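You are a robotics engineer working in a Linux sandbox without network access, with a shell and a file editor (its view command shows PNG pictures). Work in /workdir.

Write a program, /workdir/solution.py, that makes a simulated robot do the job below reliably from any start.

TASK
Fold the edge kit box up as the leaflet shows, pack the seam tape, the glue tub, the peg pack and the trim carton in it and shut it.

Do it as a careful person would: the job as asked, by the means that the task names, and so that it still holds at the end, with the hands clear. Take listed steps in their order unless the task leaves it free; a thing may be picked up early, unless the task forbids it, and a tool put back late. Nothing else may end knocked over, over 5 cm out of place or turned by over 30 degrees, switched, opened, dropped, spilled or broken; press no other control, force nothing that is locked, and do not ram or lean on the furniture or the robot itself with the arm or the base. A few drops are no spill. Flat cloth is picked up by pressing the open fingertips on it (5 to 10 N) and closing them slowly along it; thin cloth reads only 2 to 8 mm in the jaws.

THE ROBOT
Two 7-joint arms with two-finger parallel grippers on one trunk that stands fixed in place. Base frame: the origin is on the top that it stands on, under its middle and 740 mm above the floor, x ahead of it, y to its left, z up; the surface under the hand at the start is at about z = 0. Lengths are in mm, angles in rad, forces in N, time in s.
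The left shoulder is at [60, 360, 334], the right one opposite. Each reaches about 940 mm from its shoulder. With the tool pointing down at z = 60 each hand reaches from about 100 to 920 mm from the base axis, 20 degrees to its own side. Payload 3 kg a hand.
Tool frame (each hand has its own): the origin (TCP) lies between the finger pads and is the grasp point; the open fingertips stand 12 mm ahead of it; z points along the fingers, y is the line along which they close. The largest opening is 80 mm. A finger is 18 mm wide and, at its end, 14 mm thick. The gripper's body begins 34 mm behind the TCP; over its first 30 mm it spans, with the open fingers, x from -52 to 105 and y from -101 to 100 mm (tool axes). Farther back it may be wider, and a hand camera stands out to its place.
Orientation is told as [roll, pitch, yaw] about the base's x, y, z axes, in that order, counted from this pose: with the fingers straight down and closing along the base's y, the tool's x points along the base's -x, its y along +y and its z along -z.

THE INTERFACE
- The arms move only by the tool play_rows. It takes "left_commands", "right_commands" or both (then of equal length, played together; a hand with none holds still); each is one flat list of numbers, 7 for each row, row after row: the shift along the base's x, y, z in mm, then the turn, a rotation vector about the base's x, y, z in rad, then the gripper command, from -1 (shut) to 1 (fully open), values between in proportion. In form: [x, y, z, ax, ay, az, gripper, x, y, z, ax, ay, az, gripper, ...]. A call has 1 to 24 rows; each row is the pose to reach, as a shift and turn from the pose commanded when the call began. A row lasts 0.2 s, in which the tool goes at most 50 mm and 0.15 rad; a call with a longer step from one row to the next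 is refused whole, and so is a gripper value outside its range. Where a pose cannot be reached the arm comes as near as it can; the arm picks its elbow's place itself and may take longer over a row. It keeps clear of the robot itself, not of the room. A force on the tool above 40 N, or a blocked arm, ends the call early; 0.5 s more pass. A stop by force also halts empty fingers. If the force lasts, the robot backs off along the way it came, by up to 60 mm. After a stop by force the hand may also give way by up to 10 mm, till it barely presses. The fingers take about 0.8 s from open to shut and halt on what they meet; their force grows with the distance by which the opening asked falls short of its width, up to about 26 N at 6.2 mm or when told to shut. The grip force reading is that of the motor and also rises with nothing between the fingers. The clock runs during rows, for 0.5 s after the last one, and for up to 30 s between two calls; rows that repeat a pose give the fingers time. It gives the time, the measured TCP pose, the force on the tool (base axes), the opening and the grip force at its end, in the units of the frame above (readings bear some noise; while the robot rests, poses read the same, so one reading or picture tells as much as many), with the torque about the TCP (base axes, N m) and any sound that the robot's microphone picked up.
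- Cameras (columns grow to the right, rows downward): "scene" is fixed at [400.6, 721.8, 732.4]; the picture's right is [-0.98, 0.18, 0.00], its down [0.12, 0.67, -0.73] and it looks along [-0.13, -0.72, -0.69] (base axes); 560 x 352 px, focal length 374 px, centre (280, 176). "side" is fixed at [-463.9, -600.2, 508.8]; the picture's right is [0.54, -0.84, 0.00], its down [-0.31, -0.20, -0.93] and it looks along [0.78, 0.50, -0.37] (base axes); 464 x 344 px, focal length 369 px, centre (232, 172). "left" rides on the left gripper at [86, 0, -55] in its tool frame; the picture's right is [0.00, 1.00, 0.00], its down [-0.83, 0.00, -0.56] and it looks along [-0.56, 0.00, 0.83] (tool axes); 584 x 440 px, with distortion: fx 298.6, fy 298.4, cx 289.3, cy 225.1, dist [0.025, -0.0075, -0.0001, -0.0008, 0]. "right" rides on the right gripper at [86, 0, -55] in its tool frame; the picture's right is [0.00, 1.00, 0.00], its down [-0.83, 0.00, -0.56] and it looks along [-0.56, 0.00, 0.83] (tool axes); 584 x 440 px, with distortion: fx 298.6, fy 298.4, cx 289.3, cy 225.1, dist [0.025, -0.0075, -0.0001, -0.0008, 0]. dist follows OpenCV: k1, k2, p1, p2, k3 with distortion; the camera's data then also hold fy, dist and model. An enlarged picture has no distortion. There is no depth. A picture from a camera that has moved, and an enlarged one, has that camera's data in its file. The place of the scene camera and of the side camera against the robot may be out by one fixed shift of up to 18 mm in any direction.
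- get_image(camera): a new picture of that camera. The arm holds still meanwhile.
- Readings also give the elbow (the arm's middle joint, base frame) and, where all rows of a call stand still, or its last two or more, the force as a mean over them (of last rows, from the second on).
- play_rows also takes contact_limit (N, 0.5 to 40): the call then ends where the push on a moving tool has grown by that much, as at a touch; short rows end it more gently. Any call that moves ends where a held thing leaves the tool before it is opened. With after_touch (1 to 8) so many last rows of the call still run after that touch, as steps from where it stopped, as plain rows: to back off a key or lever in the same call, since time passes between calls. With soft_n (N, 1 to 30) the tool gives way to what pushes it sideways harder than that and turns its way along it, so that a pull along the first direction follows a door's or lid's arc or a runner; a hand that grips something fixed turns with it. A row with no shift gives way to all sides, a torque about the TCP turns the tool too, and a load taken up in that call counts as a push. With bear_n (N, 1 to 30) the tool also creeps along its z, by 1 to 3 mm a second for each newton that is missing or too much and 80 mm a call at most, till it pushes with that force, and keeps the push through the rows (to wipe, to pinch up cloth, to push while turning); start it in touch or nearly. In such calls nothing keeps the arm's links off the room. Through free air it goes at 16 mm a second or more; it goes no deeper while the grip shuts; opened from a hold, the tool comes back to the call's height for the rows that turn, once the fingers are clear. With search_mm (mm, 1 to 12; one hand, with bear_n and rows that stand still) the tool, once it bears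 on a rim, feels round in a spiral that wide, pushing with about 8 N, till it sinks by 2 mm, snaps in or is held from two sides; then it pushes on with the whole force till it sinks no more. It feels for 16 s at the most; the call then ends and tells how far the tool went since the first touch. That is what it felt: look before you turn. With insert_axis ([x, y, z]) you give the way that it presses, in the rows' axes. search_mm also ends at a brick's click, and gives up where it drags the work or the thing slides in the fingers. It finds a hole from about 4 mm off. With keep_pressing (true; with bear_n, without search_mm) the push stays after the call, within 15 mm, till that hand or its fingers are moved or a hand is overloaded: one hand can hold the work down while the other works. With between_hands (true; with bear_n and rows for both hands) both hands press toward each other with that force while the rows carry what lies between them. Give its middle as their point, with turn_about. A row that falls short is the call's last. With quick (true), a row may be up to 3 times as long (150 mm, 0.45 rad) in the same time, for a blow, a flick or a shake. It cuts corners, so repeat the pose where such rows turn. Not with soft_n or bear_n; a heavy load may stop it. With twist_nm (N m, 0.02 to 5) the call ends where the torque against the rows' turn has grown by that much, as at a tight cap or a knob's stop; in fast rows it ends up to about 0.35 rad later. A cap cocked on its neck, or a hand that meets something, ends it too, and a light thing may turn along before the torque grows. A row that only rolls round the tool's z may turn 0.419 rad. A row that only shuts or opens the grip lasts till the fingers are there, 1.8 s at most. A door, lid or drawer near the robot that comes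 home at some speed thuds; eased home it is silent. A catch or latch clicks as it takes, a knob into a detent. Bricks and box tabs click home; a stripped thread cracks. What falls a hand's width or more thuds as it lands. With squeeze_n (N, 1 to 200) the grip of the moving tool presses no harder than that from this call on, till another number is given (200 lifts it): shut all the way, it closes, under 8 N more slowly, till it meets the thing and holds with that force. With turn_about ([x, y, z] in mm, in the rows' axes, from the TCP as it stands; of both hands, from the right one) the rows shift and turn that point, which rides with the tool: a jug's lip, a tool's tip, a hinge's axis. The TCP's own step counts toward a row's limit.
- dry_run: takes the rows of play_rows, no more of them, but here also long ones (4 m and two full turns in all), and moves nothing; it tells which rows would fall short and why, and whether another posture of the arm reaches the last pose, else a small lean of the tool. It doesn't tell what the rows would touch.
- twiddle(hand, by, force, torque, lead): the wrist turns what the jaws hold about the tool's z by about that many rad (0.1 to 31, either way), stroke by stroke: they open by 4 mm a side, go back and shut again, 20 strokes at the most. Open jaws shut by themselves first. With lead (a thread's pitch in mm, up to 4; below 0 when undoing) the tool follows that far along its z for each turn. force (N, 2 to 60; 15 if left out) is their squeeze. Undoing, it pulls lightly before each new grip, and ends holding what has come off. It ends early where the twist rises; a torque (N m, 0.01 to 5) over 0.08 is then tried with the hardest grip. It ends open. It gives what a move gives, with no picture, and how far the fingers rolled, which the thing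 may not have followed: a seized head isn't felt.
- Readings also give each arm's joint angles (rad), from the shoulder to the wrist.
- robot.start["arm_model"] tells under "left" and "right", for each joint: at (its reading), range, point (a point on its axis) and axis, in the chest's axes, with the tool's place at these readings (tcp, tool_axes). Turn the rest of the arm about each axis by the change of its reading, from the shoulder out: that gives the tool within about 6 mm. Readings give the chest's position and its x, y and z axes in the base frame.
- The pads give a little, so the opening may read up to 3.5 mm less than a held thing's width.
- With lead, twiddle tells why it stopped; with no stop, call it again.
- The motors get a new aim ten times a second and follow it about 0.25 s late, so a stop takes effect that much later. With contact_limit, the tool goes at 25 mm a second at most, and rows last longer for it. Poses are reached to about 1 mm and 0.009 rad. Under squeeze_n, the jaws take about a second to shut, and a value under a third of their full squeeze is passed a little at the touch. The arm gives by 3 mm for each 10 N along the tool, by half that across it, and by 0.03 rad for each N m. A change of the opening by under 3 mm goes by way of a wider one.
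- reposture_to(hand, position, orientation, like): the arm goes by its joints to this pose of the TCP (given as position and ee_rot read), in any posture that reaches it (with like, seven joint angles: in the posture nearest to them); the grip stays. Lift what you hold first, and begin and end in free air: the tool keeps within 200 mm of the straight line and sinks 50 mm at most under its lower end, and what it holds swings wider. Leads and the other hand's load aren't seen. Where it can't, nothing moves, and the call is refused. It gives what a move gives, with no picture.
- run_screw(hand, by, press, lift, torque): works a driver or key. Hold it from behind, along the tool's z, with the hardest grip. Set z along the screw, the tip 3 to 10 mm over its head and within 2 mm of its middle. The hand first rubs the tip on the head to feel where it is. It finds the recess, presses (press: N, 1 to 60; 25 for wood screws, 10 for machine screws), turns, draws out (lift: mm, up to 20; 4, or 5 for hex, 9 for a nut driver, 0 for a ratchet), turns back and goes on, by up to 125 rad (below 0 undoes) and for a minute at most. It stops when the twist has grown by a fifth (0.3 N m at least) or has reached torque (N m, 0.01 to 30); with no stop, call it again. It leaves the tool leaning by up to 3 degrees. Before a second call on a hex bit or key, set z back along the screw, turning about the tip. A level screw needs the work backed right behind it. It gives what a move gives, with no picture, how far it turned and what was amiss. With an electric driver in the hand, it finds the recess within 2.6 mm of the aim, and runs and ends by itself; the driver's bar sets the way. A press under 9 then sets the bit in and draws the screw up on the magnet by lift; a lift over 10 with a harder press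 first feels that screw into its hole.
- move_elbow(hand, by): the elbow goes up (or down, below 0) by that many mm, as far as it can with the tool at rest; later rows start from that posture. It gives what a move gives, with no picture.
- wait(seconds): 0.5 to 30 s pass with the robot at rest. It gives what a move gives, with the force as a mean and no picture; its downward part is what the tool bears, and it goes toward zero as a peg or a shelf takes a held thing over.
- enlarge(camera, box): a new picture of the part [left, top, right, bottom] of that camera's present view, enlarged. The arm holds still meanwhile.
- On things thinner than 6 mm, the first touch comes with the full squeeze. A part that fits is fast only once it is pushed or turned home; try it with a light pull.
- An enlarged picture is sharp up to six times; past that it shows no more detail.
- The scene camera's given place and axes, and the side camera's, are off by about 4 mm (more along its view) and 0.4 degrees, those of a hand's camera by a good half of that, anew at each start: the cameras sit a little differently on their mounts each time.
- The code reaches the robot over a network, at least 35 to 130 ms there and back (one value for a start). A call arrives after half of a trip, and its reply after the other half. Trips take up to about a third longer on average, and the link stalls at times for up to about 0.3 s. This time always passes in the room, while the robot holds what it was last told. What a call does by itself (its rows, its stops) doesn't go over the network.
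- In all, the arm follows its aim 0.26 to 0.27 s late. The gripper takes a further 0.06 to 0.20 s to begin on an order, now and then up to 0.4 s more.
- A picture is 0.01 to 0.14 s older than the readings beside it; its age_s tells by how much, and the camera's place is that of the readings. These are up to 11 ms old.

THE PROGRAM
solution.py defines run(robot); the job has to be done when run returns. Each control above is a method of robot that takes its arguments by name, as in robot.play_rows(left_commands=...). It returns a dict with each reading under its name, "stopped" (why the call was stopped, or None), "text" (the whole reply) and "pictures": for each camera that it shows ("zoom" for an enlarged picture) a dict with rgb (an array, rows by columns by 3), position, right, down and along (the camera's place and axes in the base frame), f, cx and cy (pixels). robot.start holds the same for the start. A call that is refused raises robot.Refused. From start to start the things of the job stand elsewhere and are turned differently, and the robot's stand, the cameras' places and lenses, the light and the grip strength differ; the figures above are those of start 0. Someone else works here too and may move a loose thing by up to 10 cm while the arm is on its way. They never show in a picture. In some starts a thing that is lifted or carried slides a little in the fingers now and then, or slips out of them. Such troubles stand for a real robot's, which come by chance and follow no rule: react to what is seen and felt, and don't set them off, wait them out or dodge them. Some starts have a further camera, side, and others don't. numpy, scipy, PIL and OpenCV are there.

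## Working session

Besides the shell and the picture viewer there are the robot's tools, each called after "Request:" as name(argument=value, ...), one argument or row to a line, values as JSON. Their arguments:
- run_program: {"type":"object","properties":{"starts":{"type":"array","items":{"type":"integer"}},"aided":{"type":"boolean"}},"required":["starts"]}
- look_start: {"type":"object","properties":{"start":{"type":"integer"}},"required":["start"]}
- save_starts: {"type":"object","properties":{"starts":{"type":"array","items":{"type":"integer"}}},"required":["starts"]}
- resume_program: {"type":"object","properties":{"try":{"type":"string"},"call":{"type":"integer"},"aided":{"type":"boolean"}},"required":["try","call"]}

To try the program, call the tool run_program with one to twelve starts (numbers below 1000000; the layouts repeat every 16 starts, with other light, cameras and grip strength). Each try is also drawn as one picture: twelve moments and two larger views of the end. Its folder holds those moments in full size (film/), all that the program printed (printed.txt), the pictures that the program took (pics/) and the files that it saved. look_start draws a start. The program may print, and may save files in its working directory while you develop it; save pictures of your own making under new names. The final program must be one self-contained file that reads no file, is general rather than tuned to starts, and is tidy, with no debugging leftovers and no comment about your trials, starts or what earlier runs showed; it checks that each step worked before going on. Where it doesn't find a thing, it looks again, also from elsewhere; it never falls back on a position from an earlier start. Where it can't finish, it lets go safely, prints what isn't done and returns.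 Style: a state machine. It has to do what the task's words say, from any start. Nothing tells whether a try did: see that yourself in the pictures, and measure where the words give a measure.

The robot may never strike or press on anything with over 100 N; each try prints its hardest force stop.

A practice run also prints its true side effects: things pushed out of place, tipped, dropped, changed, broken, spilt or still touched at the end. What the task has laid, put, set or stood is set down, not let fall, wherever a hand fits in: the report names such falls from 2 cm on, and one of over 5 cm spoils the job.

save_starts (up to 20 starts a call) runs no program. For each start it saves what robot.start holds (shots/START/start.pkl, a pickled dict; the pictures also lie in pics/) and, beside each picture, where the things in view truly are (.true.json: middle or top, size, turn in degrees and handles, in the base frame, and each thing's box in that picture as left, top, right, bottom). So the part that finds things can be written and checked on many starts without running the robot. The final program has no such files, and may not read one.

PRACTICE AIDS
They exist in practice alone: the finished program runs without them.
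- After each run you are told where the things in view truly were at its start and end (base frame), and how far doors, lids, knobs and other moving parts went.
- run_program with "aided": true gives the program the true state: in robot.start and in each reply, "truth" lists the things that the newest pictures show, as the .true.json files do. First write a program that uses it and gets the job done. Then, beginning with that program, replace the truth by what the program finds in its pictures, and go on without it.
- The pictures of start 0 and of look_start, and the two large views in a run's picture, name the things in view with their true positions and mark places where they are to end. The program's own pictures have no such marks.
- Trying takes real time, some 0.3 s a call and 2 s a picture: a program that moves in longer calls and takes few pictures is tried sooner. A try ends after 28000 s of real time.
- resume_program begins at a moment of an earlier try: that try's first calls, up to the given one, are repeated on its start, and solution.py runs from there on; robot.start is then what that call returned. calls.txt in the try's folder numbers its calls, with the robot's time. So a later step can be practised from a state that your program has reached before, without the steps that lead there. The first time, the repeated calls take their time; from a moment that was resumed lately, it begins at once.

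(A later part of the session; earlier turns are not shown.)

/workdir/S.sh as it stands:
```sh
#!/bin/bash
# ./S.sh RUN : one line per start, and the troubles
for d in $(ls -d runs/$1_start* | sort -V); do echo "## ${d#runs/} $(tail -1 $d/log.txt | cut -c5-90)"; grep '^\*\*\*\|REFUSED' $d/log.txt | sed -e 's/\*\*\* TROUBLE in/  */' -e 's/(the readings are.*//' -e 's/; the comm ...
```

```bash
cd /workdir && ./S.sh 079 | grep -v "held thing\|FORCED" | cut -c1-150; sed -n '/FORCED drop/,$p' runs/079_start220/log.txt | grep -v "tour:\|let_go\|look:2" | head -24 | cut -c1-200; ls runs/079_start220/pics | tail -5
```

```text
## 079_start208 END state=None call 617 t1177 real 1705
## 079_start209 END state=None call 627 t1245 real 1858
  * pack the trim carton: a finger came down on something beside the trim carton
## 079_start210 END state=None call 631 t1254 real 1853
  * recovery: stopped in row 2 (right hand): the force on the tool passed its limit at 40 N 
## 079_start211 END state=None call 579 t1176 real 1755
## 079_start212 END state=None call 612 t1186 real 1762
## 079_start214 END state=None call 619 t1227 real 1743
  * clear the table: the trim carton is not between the fingers
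  * clear the table: a pose is out of reach
## 079_start215 END state=None call 687 t1295 real 1799
  * clear the table: the glue tub is not between the fingers
  * recovery: the peg pack is not found
## 079_start216 END state=None call 582 t1182 real 1701
## 079_start218 END state=None call 594 t1146 real 1658
  * clear the table: a finger came down on something beside the peg pack
## 079_start220 END state=pack the glue tub call 571 t1056 real 1551
  * pack the glue tub: the glue tub is not seen in the box
  * pack the glue tub: the glue tub is not seen in the box
  * pack the glue tub: the glue tub is not seen in the box
  * pack the glue tub: the glue tub is not seen in the box
  * pack the glue tub: the glue tub is not seen in the box
## 079_start222 END state=None call 599 t1185 real 1739
  * fold up the left side: stopped in row 5 (right hand): the force on the tool passed its limit at 40 N 
  * recovery: stopped in row 5 (right hand): the force on the tool passed its limit at 40 N 
## 079_start223 END state=None call 615 t1196 real 1717
  * clear the table: a finger came down on something beside the trim carton
*** TROUBLE in pack the glue tub: FORCED drop
  FIT ok 0.1s (318.3,-56.6,-9.5) n239 0.90 err(0.8,1.0,0.1) BW=42/42 LID=9/9 LBE=90/91 RBE=90/91
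=== pack the glue tub | call 471 t932 real 1369
472 t936 look_in:4<pack:5   R(0.9,0.8,169.7) w79.5 |  (317.4,-57.4,-9.7)
  SPOT glue tub 0.55 (355.0,-101.0,0.0) moved(-5.0,3.0) err(-6.0,7.0) 0 z[3.0, 26.0] tilt0 inbox(43.6,-37.7) pic [(473, 'right')]
474 t938 look_in:4<pack:5   R(36.6,-29.4,149.9) F(-1.2,-0.1,0.7) w79.5 |  (317.3,-57.4,-9.6)
  SPOT glue tub 0.70 (356.0,-101.0,0.0) moved(-4.0,3.0) err(-5.0,7.0) 0 z[3.0, 26.0] tilt0 inbox(44.5,-37.6) pic [(475, 'right')]
476 t940 look_in:4<pack:5   R(10.9,30.4,195.3) F(-0.2,-0.7,0.9) w79.5 |  (317.3,-57.2,-9.6)
  SPOT glue tub 0.35 (283.0,-135.0,0.0) moved(-77.0,-31.0) err(-78.0,-27.0) 0 z[3.0, 26.0] tilt0 inbox(-21.8,-83.2) pic [(477, 'right')]
*** TROUBLE in pack the glue tub: the glue tub is not seen in the box
  FIT ok 0.1s (318.1,-56.6,-9.5) n238 0.89 err(0.6,0.9,0.1) BW=42/42 LID=9/9 LBE=90/91 RBE=90/91
=== pack the glue tub | call 494 t961 real 1411
495 t964 look_in:4<pack:5   R(0.4,1.4,171.1) w79.5 |  (317.4,-57.4,-9.7)
  SPOT glue tub 0.42 (320.0,-158.0,0.0) moved(-40.0,-54.0) err(-41.0,-50.0) 0 z[3.0, 26.0] tilt0 inbox(18.7,-99.7) pic [(496, 'right')]
497 t966 look_in:4<pack:5   R(36.1,-29.5,149.6) w79.5 |  (317.3,-57.4,-9.6)
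  SPOT glue tub 0.71 (357.0,-101.0,0.0) moved(-3.0,3.0) err(-4.0,7.0) 0 z[3.0, 26.0] tilt0 inbox(45.7,-37.4) pic [(498, 'right')]
499 t968 look_in:4<pack:5   R(10.7,30.1,195.8) w79.5 |  (317.3,-57.2,-9.6)
  SPOT glue tub 0.35 (283.0,-137.0,0.0) moved(-77.0,-33.0) err(-78.0,-29.0) 0 z[3.0, 26.0] tilt0 inbox(-21.3,-85.1) pic [(500, 'right')]
*** TROUBLE in pack the glue tub: the glue tub is not seen in the box
  FIT ok 0.1s (318.1,-56.3,-9.5) n242 0.91 err(0.5,1.2,0.1) BW=42/42 LID=9/9 LBE=90/91 RBE=90/91
=== pack the glue tub | call 517 t988 real 1452
518 t992 look_in:4<pack:5   R(-0.1,1.7,169.8) w79.5 |  (317.4,-57.4,-9.7)
  SPOT glue tub 0.42 (351.0,-105.0,0.0) moved(-9.0,-1.0) err(-10.0,3.0) 0 z[3.0, 26.0] tilt0 inbox(40.5,-42.6) pic [(519, 'right')]
520 t994 look_in:4<pack:5   R(35.4,-28.5,150.0) w79.5 |  (317.3,-57.4,-9.6)
623_right.png
625_right.json
625_right.png
627_right.json
627_right.png
```

```bash
cd /workdir
for s in 210 222 216; do echo "## $s"; sed -n '/TROUBLE in shut the lid: FORCED/,$p' runs/079_start$s/log.txt | grep -E "tuck_flap|shut_lid|TROUBLE|FIT" | sed -e 's/<[a-z_]*:[0-9]*//' -e 's/ t[0-9]* / /' -e 's/ F([-0-1]\{1,2\}\.[0-9],[-0-1]\{1,2\}\.[0-9],[-0-1]\{1,2\}\.[0-9])//g' -e 's/\.[0-9]\([,)]\)/\1/g' | cut -c1-150 | head -$([ $s = 216 ] && echo 16 || echo 15); done
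```

```text
## 210
*** TROUBLE in shut the lid: FORCED
*** TROUBLE in recovery: stopped in row 2 (right hand): the force on the tool passed its limit at 40 N (the readings are from after the stop); the com
  FIT ok 0.1s (318,-60,-6) n148 0.87 err(0,-0,0) BW=86/86 LID=92/80 LBE=90/90 RBE=90/89
621 shut_lid:6   L(-14,9,99) w41.0 |  (317,-59,-6)
622 shut_lid:7   L(-13,10,66) w41.0 | LID=84 (317,-59,-6)
623 shut_lid:7   L(-13,10,66) F(0,1,2) w41.0 |  (317,-59,-6)
624 shut_lid:7   L(-14,9,65) F(1,0,2) w41.0 |  (317,-59,-6)
625 shut_lid:8   L(-14,8,55) F(0,-0,2) w41.0 | LID=94 FL=86 (317,-60,-6)
626 shut_lid:9 wait  |  (317,-60,-6)
627 shut_lid:11   L(-14,7,69) w41.0 |  (317,-60,-6)
628 look:2   L(-14,8,109) w41.0 |  (317,-60,-6)
629 look:2   L(-33,228,247) w79.7 |  (317,-60,-6)
  FIT ok 0.1s (317,-60,-6) n231 0.98 err(0,-0,-0) BW=87/88 LID=92/94 LBE=90/90 RBE=90/89
## 222
*** TROUBLE in shut the lid: FORCED
*** TROUBLE in recovery: stopped in row 5 (right hand): the force on the tool passed its limit at 40 N (the readings are from after the stop); the com
  FIT ok 0.1s (327,-66,-5) n152 0.86 err(0,-0,0) BW=109/86 LID=92/81 LBE=90/89 RBE=90/89
589 shut_lid:6   L(-14,10,99) w41.1 |  (327,-66,-6)
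590 shut_lid:7   L(-13,11,66) F(-0,-1,2) w40.3 | LID=85 (327,-65,-6)
591 shut_lid:7   L(-13,11,66) w40.3 |  (327,-66,-5)
592 shut_lid:7   L(-14,10,65) w40.9 |  (326,-66,-5)
593 shut_lid:8   L(-14,7,55) w40.9 | LID=94 FL=86 (326,-66,-5)
594 shut_lid:9 wait  |  (326,-67,-6)
595 shut_lid:11   L(-14,7,69) w40.9 |  (326,-67,-6)
596 look:2   L(-14,8,109) w40.9 |  (326,-67,-6)
597 look:2   L(-41,234,247) w80.0 |  (326,-66,-5)
  FIT ok 0.1s (327,-67,-5) n219 0.97 err(1,-0,-0) BW=109/88 LID=92/94 LBE=90/89 RBE=90/89
## 216
*** TROUBLE in shut the lid: FORCED
  FIT ok 0.1s (318,-59,-7) n210 0.95 err(0,-0,0) BW=85/86 LID=81/80 LBE=90/90 RBE=90/89
572 shut_lid:6   L(-13,9,99) w39.9 |  (317,-58,-7)
573 shut_lid:7   L(-14,10,66) F(-0,-2,2) w39.9 | LID=84 (318,-58,-7)
574 shut_lid:7   L(-14,10,66) F(0,0,2) w40.0 |  (318,-58,-7)
575 shut_lid:7   L(-15,8,65) F(-0,0,2) w40.0 |  (317,-58,-7)
576 shut_lid:8   L(-14,5,54) w40.1 | LID=94 FL=85 (318,-58,-7)
577 shut_lid:9 wait  |  (318,-58,-7)
578 shut_lid:11   L(-16,6,68) w39.8 |  (318,-58,-7)
579 look:2   L(-16,6,108) w39.8 |  (318,-58,-7)
580 look:2   L(-38,224,248) w79.8 |  (318,-58,-7)
  FIT ok 0.1s (319,-59,-7) n220 0.96 err(1,-1,0) BW=102/88 LID=93/94 LBE=90/90 RBE=90/89
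```

```bash
cd /workdir; ls; wc -l src/*; cat build.sh; cat S.sh
```

```text
G.sh
L.sh
L2.sh
Q.py
R.py
RL.sh
S.sh
V.sh
__pycache__
armsim.py
base.py
build.sh
dev.py
e.py
e1.py
e2.py
fake.py
fake2.py
fk.sh
kin.py
lib_img.py
mk.sh
mont.py
opt.py
pics
plan.py
runs
shots
solution.py
src
start0
steps.py
tmp
  220 src/10_geometry.py
  260 src/20_vision.py
  234 src/30_motion.py
  117 src/40_bench.py
  479 src/50_folding.py
  443 src/60_packing.py
   90 src/70_job.py
 1843 total
#!/bin/bash
# ./build.sh            -> final program
# ./build.sh dev [file] -> with the logging wrapper (and a further file of overrides)
cd /workdir; cat src/[1-7]*.py > solution.py
if [ "$1" = dev ]; then cat dev.py $2 >> solution.py; fi
python3 -m py_compile solution.py && wc -l solution.py
#!/bin/bash
# ./S.sh RUN : one line per start, and the troubles
for d in $(ls -d runs/$1_start* | sort -V); do echo "## ${d#runs/} $(tail -1 $d/log.txt | cut -c5-90)"; grep '^\*\*\*\|REFUSED' $d/log.txt | sed -e 's/\*\*\* TROUBLE in/  */' -e 's/(the readings are.*//' -e 's/; the commanded.*//' | cut -c1-${W:-170}; done
```

```bash
cd /workdir; cat src/10_geometry* src/20_vision*
```

```text
"""Fold the edge kit box, pack four things in it and shut it.

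Lengths are in mm and angles in degrees. The box frame has its origin on the table under the middle of the
box's floor, with y toward the lid and z up.
"""
import math
import re
from collections import namedtuple
from contextlib import suppress
from functools import partial
from itertools import product

import cv2
import numpy as np
from scipy.spatial.transform import Rotation


class Trouble(Exception):
    """A step did not work."""


class OutOfReach(Trouble):
    """An arm did not get to a pose."""


# ---------------------------------------------------------------- geometry

HANDS = ('left', 'right')
SIDE = {'left': -1, 'right': 1}
OTHER = {'left': 'right', 'right': 'left'}
TOOL_DOWN = np.diag([-1.0, 1.0, -1.0])
DOWN = np.array([0.0, 0.0, -1.0])
TIP = 12.0            # the fingertips stand this far ahead of the TCP
FINGER_HALF = 8.5     # half the width of a fingertip
FINGER_THICK = 12.3
KNUCKLE = 26.0        # how thick a finger is at its root
FAR_EDGE = (-FINGER_HALF, 0.0, TIP)   # the fingertips' edge that faces away from the camera
CAMERA = np.array([86.0, 0.0, -55.0])
CAMERA_TILT = 34.0
HAND_POINTS = np.array([(x, y, z) for x in (-20, 20) for y in range(-102, 103, 34) for z in (-34, -100)]
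                       + [(x, y, z) for x in (-31, 31) for y in (-55, 0, 55) for z in (-44, -100)]
                       + [(x, y, z) for x in (-52, 75, 105) for y in (-18, 18) for z in (-43, -80)]
                       + [(x, y, z) for x in (-38, 38) for y in (-38, 38) for z in (-120, -170, -220)], float)
HAND_BALLS = np.array([(0, y, -67, 34) for y in range(-72, 73, 24)] + [(x, 0, -62, 22) for x in (-32, 55, 86)]
                      + [(0, 0, z, 46) for z in range(-215, -120, 30)] + [(0, y, -8, 18) for y in (-45, 0, 45)], float)

Pose = namedtuple('Pose', 'p R opening', defaults=[None])


def cos(angle):
    return math.cos(math.radians(angle))


def sin(angle):
    return math.sin(math.radians(angle))


def heading(angle):
    return np.array([cos(angle), sin(angle)])


def wrap(angle, middle=0.0, period=360.0):
    return (angle - middle + period / 2) % period - period / 2 + middle


def turn(axis, angle):
    return cv2.Rodrigues(np.asarray(axis, float) * math.radians(angle))[0]


def turn_z(angle):
    return turn((0, 0, 1), angle)


def rotvec(R):
    return Rotation.from_matrix(R).as_rotvec()


def yaw_of(R):
    return math.degrees(math.atan2(-R[1, 0], -R[0, 0]))


def moved(pose, shift, opening=None):
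    return Pose(pose.p + shift, pose.R, pose.opening if opening is None else opening)


def raised(pose, height, opening=None):
    return moved(pose, -height * DOWN, opening)


def backed_off(pose, distance):
    return moved(pose, -distance * pose.R[:, 2])


class Frame:
    """A place and a heading on the table."""

    def __init__(self, x=0.0, y=0.0, yaw=0.0):
        self.o, self.yaw, self.Q = np.array([x, y, 0.0]), yaw, turn_z(yaw)

    def point(self, p):
        return np.asarray(p, float) @ self.Q.T + self.o

    def local(self, p):
        return (np.asarray(p, float) - self.o) @ self.Q

    def child(self, x, y, yaw=0.0):
        return Frame(*self.point((x, y, 0))[:2], self.yaw + yaw)

    def tool(self, yaw, lean=0.0, toward=0.0):
        """Fingers down, turned by yaw, with the wrist leaning toward the given heading."""
        return self.Q @ turn((-sin(toward), cos(toward), 0), lean) @ turn_z(yaw) @ TOOL_DOWN

    def put(self, p, R, opening=None, at=(0.0, 0.0, TIP)):
        """The pose that brings the tool's point `at` to p."""
        return Pose(self.point(p) - R @ np.asarray(at, float), R, opening)


BASE = Frame()


def rectangle(x0, x1, y0, y1):
    return [(x0, y0), (x1, y0), (x1, y1), (x0, y1)]


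def circle(radius):
    return [radius * heading(angle) for angle in range(0, 360, 10)]


def box_panels():
    """name: (parent, a point of the hinge, the outward direction, the outline in the flat blank)"""
    wing = [(81.5, 136.5), (96, 142.5), (107, 153.5), (116.5, 169), (122.9, 183), (122.9, 260.5), (81.5, 277)]
    panels = {
        'floor': (None, None, None, rectangle(-86.5, 86.5, -81.5, 81.5)),
        'front wall': ('floor', (0, -81.5), (0, -1), rectangle(-86.5, 86.5, -130.5, -81.5)),
        'wall top': ('front wall', (0, -130.5), (0, -1), rectangle(-84, 84, -137.4, -130.5)),
        'inner wall': ('wall top', (0, -137.4), (0, -1), [(-81, -184.3), (81, -184.3), (83.7, -137.4), (-83.7, -137.4)]),
        'back wall': ('floor', (0, 81.5), (0, 1), rectangle(-86.5, 86.5, 81.5, 130.5)),
        'lid': ('back wall', (0, 130.5), (0, 1), rectangle(-81.5, 81.5, 130.5, 283.4)),
        'flap': ('lid', (0, 283.4), (0, 1), [(-77, 283.4), (77, 283.4), (65.3, 323.8), (-65.3, 323.8)]),
    }
    for side, s in (('left', -1), ('right', 1)):
        panels[side + ' tab'] = ('inner wall', (0, -184.3), (0, -1), rectangle(30 * s, 63 * s, -187.2, -184.3))
        panels[side + ' side'] = ('floor', (86.5 * s, 0), (s, 0), rectangle(86.5 * s, 135.5 * s, -78.5, 78.5))
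        panels[side + ' wing'] = ('lid', (81.5 * s, 0), (s, 0), [(s * x, y) for x, y in wing])
        for end, t, tip in (('front', -1, 138), ('back', 1, 134.5)):
            ear = [(89.5, 78.5), (133.6, 78.5), (133.6, tip - 20), (123.6, tip), (89.5, tip)]
            panels[f'{side} {end} ear'] = (side + ' side', (0, 78.5 * t), (0, t), [(s * x, t * y) for x, y in ear])
    return panels


PANELS = box_panels()
CARD = 3.0


def panel_frames(folds):
    """Each panel's turn and shift in the box frame, for the given fold angles."""
    frames = {}
    for name, (parent, hinge, out, _) in PANELS.items():
        if parent is None:
            frames[name] = (np.eye(3), np.zeros(3))
        else:
            pivot, Q = np.array([*hinge, CARD / 2]), turn((out[1], -out[0], 0), folds.get(name, 0.0))
            R, t = frames[parent]
            frames[name] = (R @ Q, t + R @ (pivot - Q @ pivot))
    return frames


def plates(box, folds):
    """The corners of every panel, on both its faces, in the base frame."""
    return [box.point(np.array([(x, y, z) for z in (0, CARD) for x, y in PANELS[name][3]]) @ R.T + t)
            for name, (R, t) in panel_frames(folds).items()]


def rim_samples(spacing=7.0):
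    """Points along every panel's rim: the panel's number, the point and the rim's direction."""
    rows = []
    for k, (_, _, _, outline) in enumerate(PANELS.values()):
        corners = np.array(outline, float)
        for a, b in zip(corners, np.roll(corners, -1, axis=0)):
            length = np.linalg.norm(b - a)
            n = int(length / spacing)
            rows += [(k, *(a + (b - a) * (i + 1) / (n + 1)), z, *(b - a) / length, 0)
                     for i in range(n) for z in (0, CARD)]
    rows = np.array(rows)
    return rows[:, 0].astype(int), rows[:, 1:4], rows[:, 4:]


RIM_PANEL, RIM_POINT, RIM_WAY = rim_samples()


def rims(box, folds):
    """The rim samples and their directions in the base frame."""
    R, t = (np.array(part)[RIM_PANEL] for part in zip(*panel_frames(folds).values()))
    return box.point(np.einsum('nij,nj->ni', R, RIM_POINT) + t), np.einsum('nij,nj->ni', R, RIM_WAY) @ box.Q.T


class Item(namedtuple('Item', 'name length width height hole colours berth slide')):
    """A thing to pack. It is set down at its berth in the box frame and then slid along x."""

    @property
    def round(self):
        return self.length == self.width

    def outline(self):
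        if self.round:
            return circle(self.width / 2)
        return rectangle(-self.length / 2, self.length / 2, -self.width / 2, self.width / 2)


ITEMS = (Item('seam tape', 54, 54, 19, 32, ((4, 12, 0.12),), (15, 46), 32),
         Item('glue tub', 50, 50, 23, 0, ((310, 35, 0.15),), (-24, 48), 0),
         Item('peg pack', 80, 40, 22, 0, ((183, 13, 0.2),), (3, -21), -53),
         Item('trim carton', 70, 45, 20, 0, ((45, 6, 0.36), (41, 12, 0.58)), (18, -23), 0))
LEAFLET = rectangle(-96, 96, -210, 210)


def footprint(item, place):
    return place.point([(x, y, 0) for x, y in item.outline()])


# ---------------------------------------------------------------- vision

TABLE_COLOUR = (207, 11, 0.15)   # hue, its spread and the least saturation
CARD_COLOUR = (35, 16, 0.24)


def sample(image, uv, outside=0.0):
    """Bilinear look-up at the pixel places uv, an array of rows by columns by 2."""
    uv = (uv - 0.5).astype(np.float32)
    return cv2.remap(image, uv[..., 0], uv[..., 1], cv2.INTER_LINEAR, borderValue=(outside,) * 3)


def colour_cast(picture):
    """Red, green and blue in proportion, as a hand camera shows its own open fingers, which are grey."""
    rgb, f = np.ascontiguousarray(picture['rgb']), picture['f']
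    patches = [cv2.getRectSubPix(rgb, (20, 20), (picture['cx'] + x * f, picture['cy'] + 0.55 * f)) for x in (-0.7, 0.7)]
    pixels = np.reshape(patches, (-1, 3)) + 1.0
    return np.median(pixels / pixels[:, 1:2], 0)


class View:
    """A hand camera's picture. `seat` is that camera's mounting error: a shift in mm, then a turn in degrees."""

    def __init__(self, picture, seat, cast):
        self.seat = seat
        self.origin = np.array(picture['position'], float)
        self.axes = Rotation.from_matrix([picture[k] for k in ('right', 'down', 'along')]).as_matrix()
        self.focal = np.array([picture['f'], picture.get('fy', picture['f'])])
        self.centre = np.array([picture['cx'], picture['cy']])
        self.dist = picture.get('dist', np.zeros(5))
        rgb = cv2.GaussianBlur(np.float32(picture['rgb'] / cast), (0, 0), 0.7)
        self.hsv = cv2.cvtColor(rgb / 255, cv2.COLOR_RGB2HSV)
        self.warmth = rgb[..., 0] - rgb[..., 2]
        self.tint = self.warmth / (rgb.sum(2) + 30)
        self.table, self.card = self.coloured(TABLE_COLOUR), self.coloured(CARD_COLOUR)

    def coloured(self, *colours):
        hue, saturation, value = cv2.split(self.hsv)
        masks = [(np.abs(wrap(hue - middle)) < spread) & (saturation > least) for middle, spread, least in colours]
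        return np.float32(np.any(masks, 0) & (value > 0.07))

    def evidence(self, item, boxed=False):
        """1 where the picture has the item's colour, -1 where it has that of something else, otherwise 0.

        In the box, what is bright and pale is an item's glare, and what is dark is the walls' shadow.
        """
        own, (_, saturation, value) = self.coloured(*item.colours), cv2.split(self.hsv)
        others = [self.coloured(*other.colours) for other in ITEMS if other != item]
        if boxed:
            own = own * (value > 0.16) + (value > 0.55) * (saturation < 0.3) * (1 - self.card)
            others += [self.card, value < 0.16]
        else:
            others += [self.table] + [self.card] * (abs(item.colours[0][0] - CARD_COLOUR[0]) > CARD_COLOUR[1])
        return np.where(own > 0, 1, -np.max(others, 0)).astype(np.float32)

    def project(self, points):
        q = ((points - self.origin) @ self.axes.T - self.seat[:3]) @ turn(self.seat[3:], 1.0)
        x, y = (np.clip(q[..., k] / np.maximum(q[..., 2], 1.0), -1.6, 1.6) for k in (0, 1))
        k1, k2, p1, p2, k3 = self.dist
        r2 = x * x + y * y
        gain = 1 + r2 * (k1 + r2 * (k2 + r2 * k3))
        bent = (x * gain + 2 * p1 * x * y + p2 * (r2 + 2 * x * x), y * gain + p1 * (r2 + 2 * y * y) + 2 * p2 * x * y)
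        return np.stack(bent, -1) * self.focal + self.centre

    def silhouette(self, bodies, zoom=1):
        """The mask of convex bodies, each given by its corners."""
        mask = np.zeros(np.multiply(self.table.shape, zoom), np.uint8)
        pixels = np.int32((self.project(np.vstack(bodies)) * zoom - 0.5) * 16)
        for corners in np.split(pixels, np.cumsum([len(body) for body in bodies])[:-1]):
            cv2.fillConvexPoly(mask, cv2.convexHull(corners), 1, shift=4)
        return mask

    def edges(self, box, folds, reach):
        """Seek the card's edge against the table within `reach` pixels of the box's expected outline.

        Gives the rim samples at which it is found, the normals there and the places found, and all rim samples
        at which it should show.
        """
        points, ways = rims(box, folds)
        uv = self.project(points)
        along = self.project(points + ways) - uv
        normal = along[:, ::-1] * (1, -1) / (np.linalg.norm(along, axis=1, keepdims=True) + 1e-9)
        mask = self.silhouette(plates(box, folds), zoom=4)
        steps = np.array([-4, -2, -0.5, 0.5, 2, 4])
        covered = sample(mask, 4 * (uv[:, None] + steps[:, None] * normal[:, None]), 1) > 0
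        ahead = ~covered[:, 3:].any(1) & covered[:, :3].all(1)
        behind = ~covered[:, :3].any(1) & covered[:, 3:].all(1)
        normal[behind] *= -1
        index = np.flatnonzero(ahead | behind)
        if not len(index):
            return index, normal[index], uv[index], index
        uv, normal = uv[index], normal[index]
        steps = np.arange(-reach - 3, reach + 3.1, 0.5)
        line = uv[:, None] + steps[:, None] * normal[:, None]
        warmth, tint = sample(self.warmth, line), sample(self.tint, line)
        table, card = sample(self.table, line), sample(self.card, line)
        drop = (warmth[:, 4:-8] - warmth[:, 8:-4]) * (card[:, :-12] > 0.5) * (tint[:, 12:] < -0.02)
        best, row = drop.argmax(1), np.arange(len(index))
        window = warmth[row[:, None], best[:, None] + np.arange(2, 11)]
        share = (window - window[:, -1:]) / np.maximum(window[:, :1] - window[:, -1:], 1e-3)
        offset = steps[best + 2] + 0.5 * np.clip(share, 0, 1).sum(1) - 0.25
        found = drop[row, best] > 8
        in_sight = (table + card)[:, [2 * reach, 2 * reach + 12]].min(1) > 0.5
        return index[found], normal[found], (uv + offset[:, None] * normal)[found], index[found | in_sight]


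class Grid:
    """A level grid onto which pictures are laid, and in which outlines are sought."""

    def __init__(self, low, high, cell):
        self.low, self.cell = np.array(low, float), cell
        self.shape = tuple(np.round((high - self.low) / cell).astype(int) + 1)

    def places(self, height=0.0):
        return np.dstack([np.stack(np.indices(self.shape), -1) * self.cell + self.low, np.full(self.shape, height)])

    def layers(self, views, pick, height=0.0):
        places = self.places(height)
        return np.array([sample(pick(view), view.project(places)) for view in views])

    def at(self, layer, point):
        return layer[tuple(np.clip(np.round((point[:2] - self.low) / self.cell), 0, np.subtract(self.shape, 1)).astype(int))]

    def draw(self, *outlines):
        mask = np.zeros(self.shape, np.uint8)
        for outline in outlines:
            cells = (np.asarray(outline)[:, :2] - self.low) / self.cell
            cv2.fillConvexPoly(mask, cv2.convexHull(np.int32(np.round(cells[:, ::-1] * 16))), 1, shift=4)
        return mask

    def distances(self, mask):
        return cv2.distanceTransform(1 - mask, cv2.DIST_L2, 5) * self.cell

    def grow(self, mask, margin):
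        return np.uint8(self.distances(mask) <= margin)

    def match(self, evidence, outlines, yaws, band, hole=0.0, flank=(0.0, 0.0)):
        """The score and place at which the outlines cover the most evidence and the band round them the least.

        A round hole in the middle and the strip that a shift by `flank` sweeps count for neither.
        """
        outlines = [np.asarray(outline)[:, :2] for outline in outlines]
        half = np.linalg.norm(np.vstack(outlines), axis=1).max() + band + np.linalg.norm(flank)
        half = np.full(2, math.ceil(half / self.cell) * self.cell)
        stamp, best = Grid(-half, half, self.cell), (-np.inf, None)
        for yaw in yaws:
            turned = [outline @ turn_z(yaw)[:2, :2].T for outline in outlines]
            shape = stamp.draw(*turned)
            top = shape & (np.linalg.norm(stamp.places(), axis=2) >= hole / 2)
            ring = stamp.grow(shape, band) & 1 - stamp.draw(*(np.vstack([corners, corners + flank]) for corners in turned))
            score = cv2.filter2D(evidence, -1, np.float32(top / top.sum() - ring / ring.sum()),
                                 borderType=cv2.BORDER_CONSTANT)
            if score.max() > best[0]:
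                peak = np.unravel_index(score.argmax(), score.shape)
                best = (float(score.max()), Frame(*(self.low + np.multiply(peak, self.cell)), yaw))
        return best


TABLE = Grid((-120, -860), (720, 660), 4.0)
Fit = namedtuple('Fit', 'box folds matched share')


def search_item(views, item, card):
    """How well the item shows anywhere on the table, and its rough place. `card` is the mask of the box."""
    layers = TABLE.layers(views, lambda view: view.evidence(item), item.height)
    evidence = layers.sum(0) / (np.abs(layers).sum(0) + 0.3) - np.float32(card) / 2
    return TABLE.match(evidence, [item.outline()], [0] if item.round else range(-90, 90, 10), 12, item.hole)


def fit_item(view, item, near, foot=0.0):
    """How well the item shows about the given place, standing at the height `foot`, and its exact place."""
    grid = Grid(near.o[:2] - 100, near.o[:2] + 100, 1.0)
    evidence = grid.layers([view], lambda view: view.evidence(item, foot == CARD), foot + item.height)[0]
    evidence += 0.3 * (1 - np.abs(evidence))
    flank = (view.origin - near.o)[:2] * item.height / (view.origin[2] - foot)
    score, place = grid.match(evidence, [item.outline()], [0] if item.round else range(-90, 90, 6), 6, item.hole, flank)
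    if not item.round:
        score, place = grid.match(evidence, [item.outline()], place.yaw + np.arange(-4, 5), 6, item.hole, flank)
    return score, place


def held_offset(view, item, place, foot):
    """How far along x of that place the item sits that the hand holds with its foot at the given height."""
    def cover(offset):
        outline = footprint(item, place.child(offset, 0))
        body = np.vstack([outline - height * DOWN for height in (foot, foot + item.height)])
        return cv2.sumElems(evidence * view.silhouette([body]))[0]

    evidence = view.evidence(item)
    evidence += 0.3 * (1 - np.abs(evidence))
    return max(range(-25, 26), key=cover)


def bare_table(views, box, folds):
    """The mask of the table that is seen bare or lies under the box."""
    seen = np.uint8(TABLE.layers(views, lambda view: view.table).max(0) > 0.5)
    return seen | TABLE.grow(TABLE.draw(*plates(box, folds)), 12)


def search_leaflet(bare):
    """The place of the leaflet, a tall tent that stands on the table and faces the robot."""
    return TABLE.match(1 - 2 * np.float32(bare), [LEAFLET], range(-24, 25, 3), 30)[1]


def search_box(views, folds):
    """The rough place at which the box's footprint best covers the card that is seen."""
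    evidence = np.clip(TABLE.layers(views, lambda view: view.card - 2 * view.table).sum(0), -1, 1)
    return TABLE.match(evidence, plates(BASE, folds), range(-90, 91, 5), 24)[1]


def align_box(views, box, folds, free=()):
    """Move the box and its free folds, in ever smaller steps, till it covers the most card: cover, place, folds."""
    evidence = [view.card - view.table for view in views]

    def cover(x):
        bodies = plates(Frame(*x[:3]), {**folds, **dict(zip(free, x[3:]))})
        return sum(cv2.sumElems(layer * view.silhouette(bodies))[0] for view, layer in zip(views, evidence))

    x = np.array([*box.o[:2], box.yaw] + [folds.get(name, 0.0) for name in free])
    best = cover(x)
    for size in (12, 12, 6, 6, 3):
        for step in np.diag([size, size, size / 3] + [size / 2] * len(free)):
            for signed in (step, -step):
                for _ in range(5):
                    score = cover(x + signed)
                    if score < best + 10:
                        break
                    x, best = x + signed, score
    return best, Frame(*x[:3]), {**folds, **dict(zip(free, x[3:]))}


def fit_box(views, box, folds, free=(), seats=(), reaches=(10, 6, 4, 3, 3)):
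    """Fit the box's place, the free fold angles and the given camera seats to the card's outline."""
    def unpack(x):
        for k, seat in enumerate(seats):
            seat[:] = x[3 + len(free) + 6 * k:][:6]
        return Frame(*x[:3]), {**folds, **dict(zip(free, x[3:]))}

    def misses(x, seen):
        points = rims(*unpack(x))[0]
        return np.concatenate([((view.project(points[index]) - uv) * normal).sum(1)
                               for view, (index, normal, uv, _) in zip(views, seen)])

    prior = np.array([*box.o[:2], box.yaw] + [folds.get(name, 0.0) for name in free] + [0.0] * 6 * len(seats))
    spread = np.array([30, 30, 10] + [3] * len(free) + [1.5, 1.5, 3, 0.15, 0.15, 0.15] * len(seats))
    x = prior.copy()
    for reach in reaches:
        seen = [view.edges(*unpack(x), reach) for view in views]
        miss = misses(x, seen)
        slope = np.stack([(misses(x + step, seen) - miss) / 0.05 for step in 0.05 * np.eye(len(x))], 1)
        change = np.zeros(len(x))
        for scale in np.geomspace(reach, reach / 4, 5):
            weighted = slope.T / (1 + ((miss + slope @ change) / scale) ** 2)
            change = -np.linalg.solve(weighted @ slope + np.diag(spread ** -2.0),
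                                      weighted @ miss + (x - prior) / spread ** 2)
        x += change
    matched = int((np.abs(misses(x, seen)) < 1.5).sum())
    return Fit(*unpack(x), matched, matched / max(1, sum(len(s[3]) for s in seen)))
```

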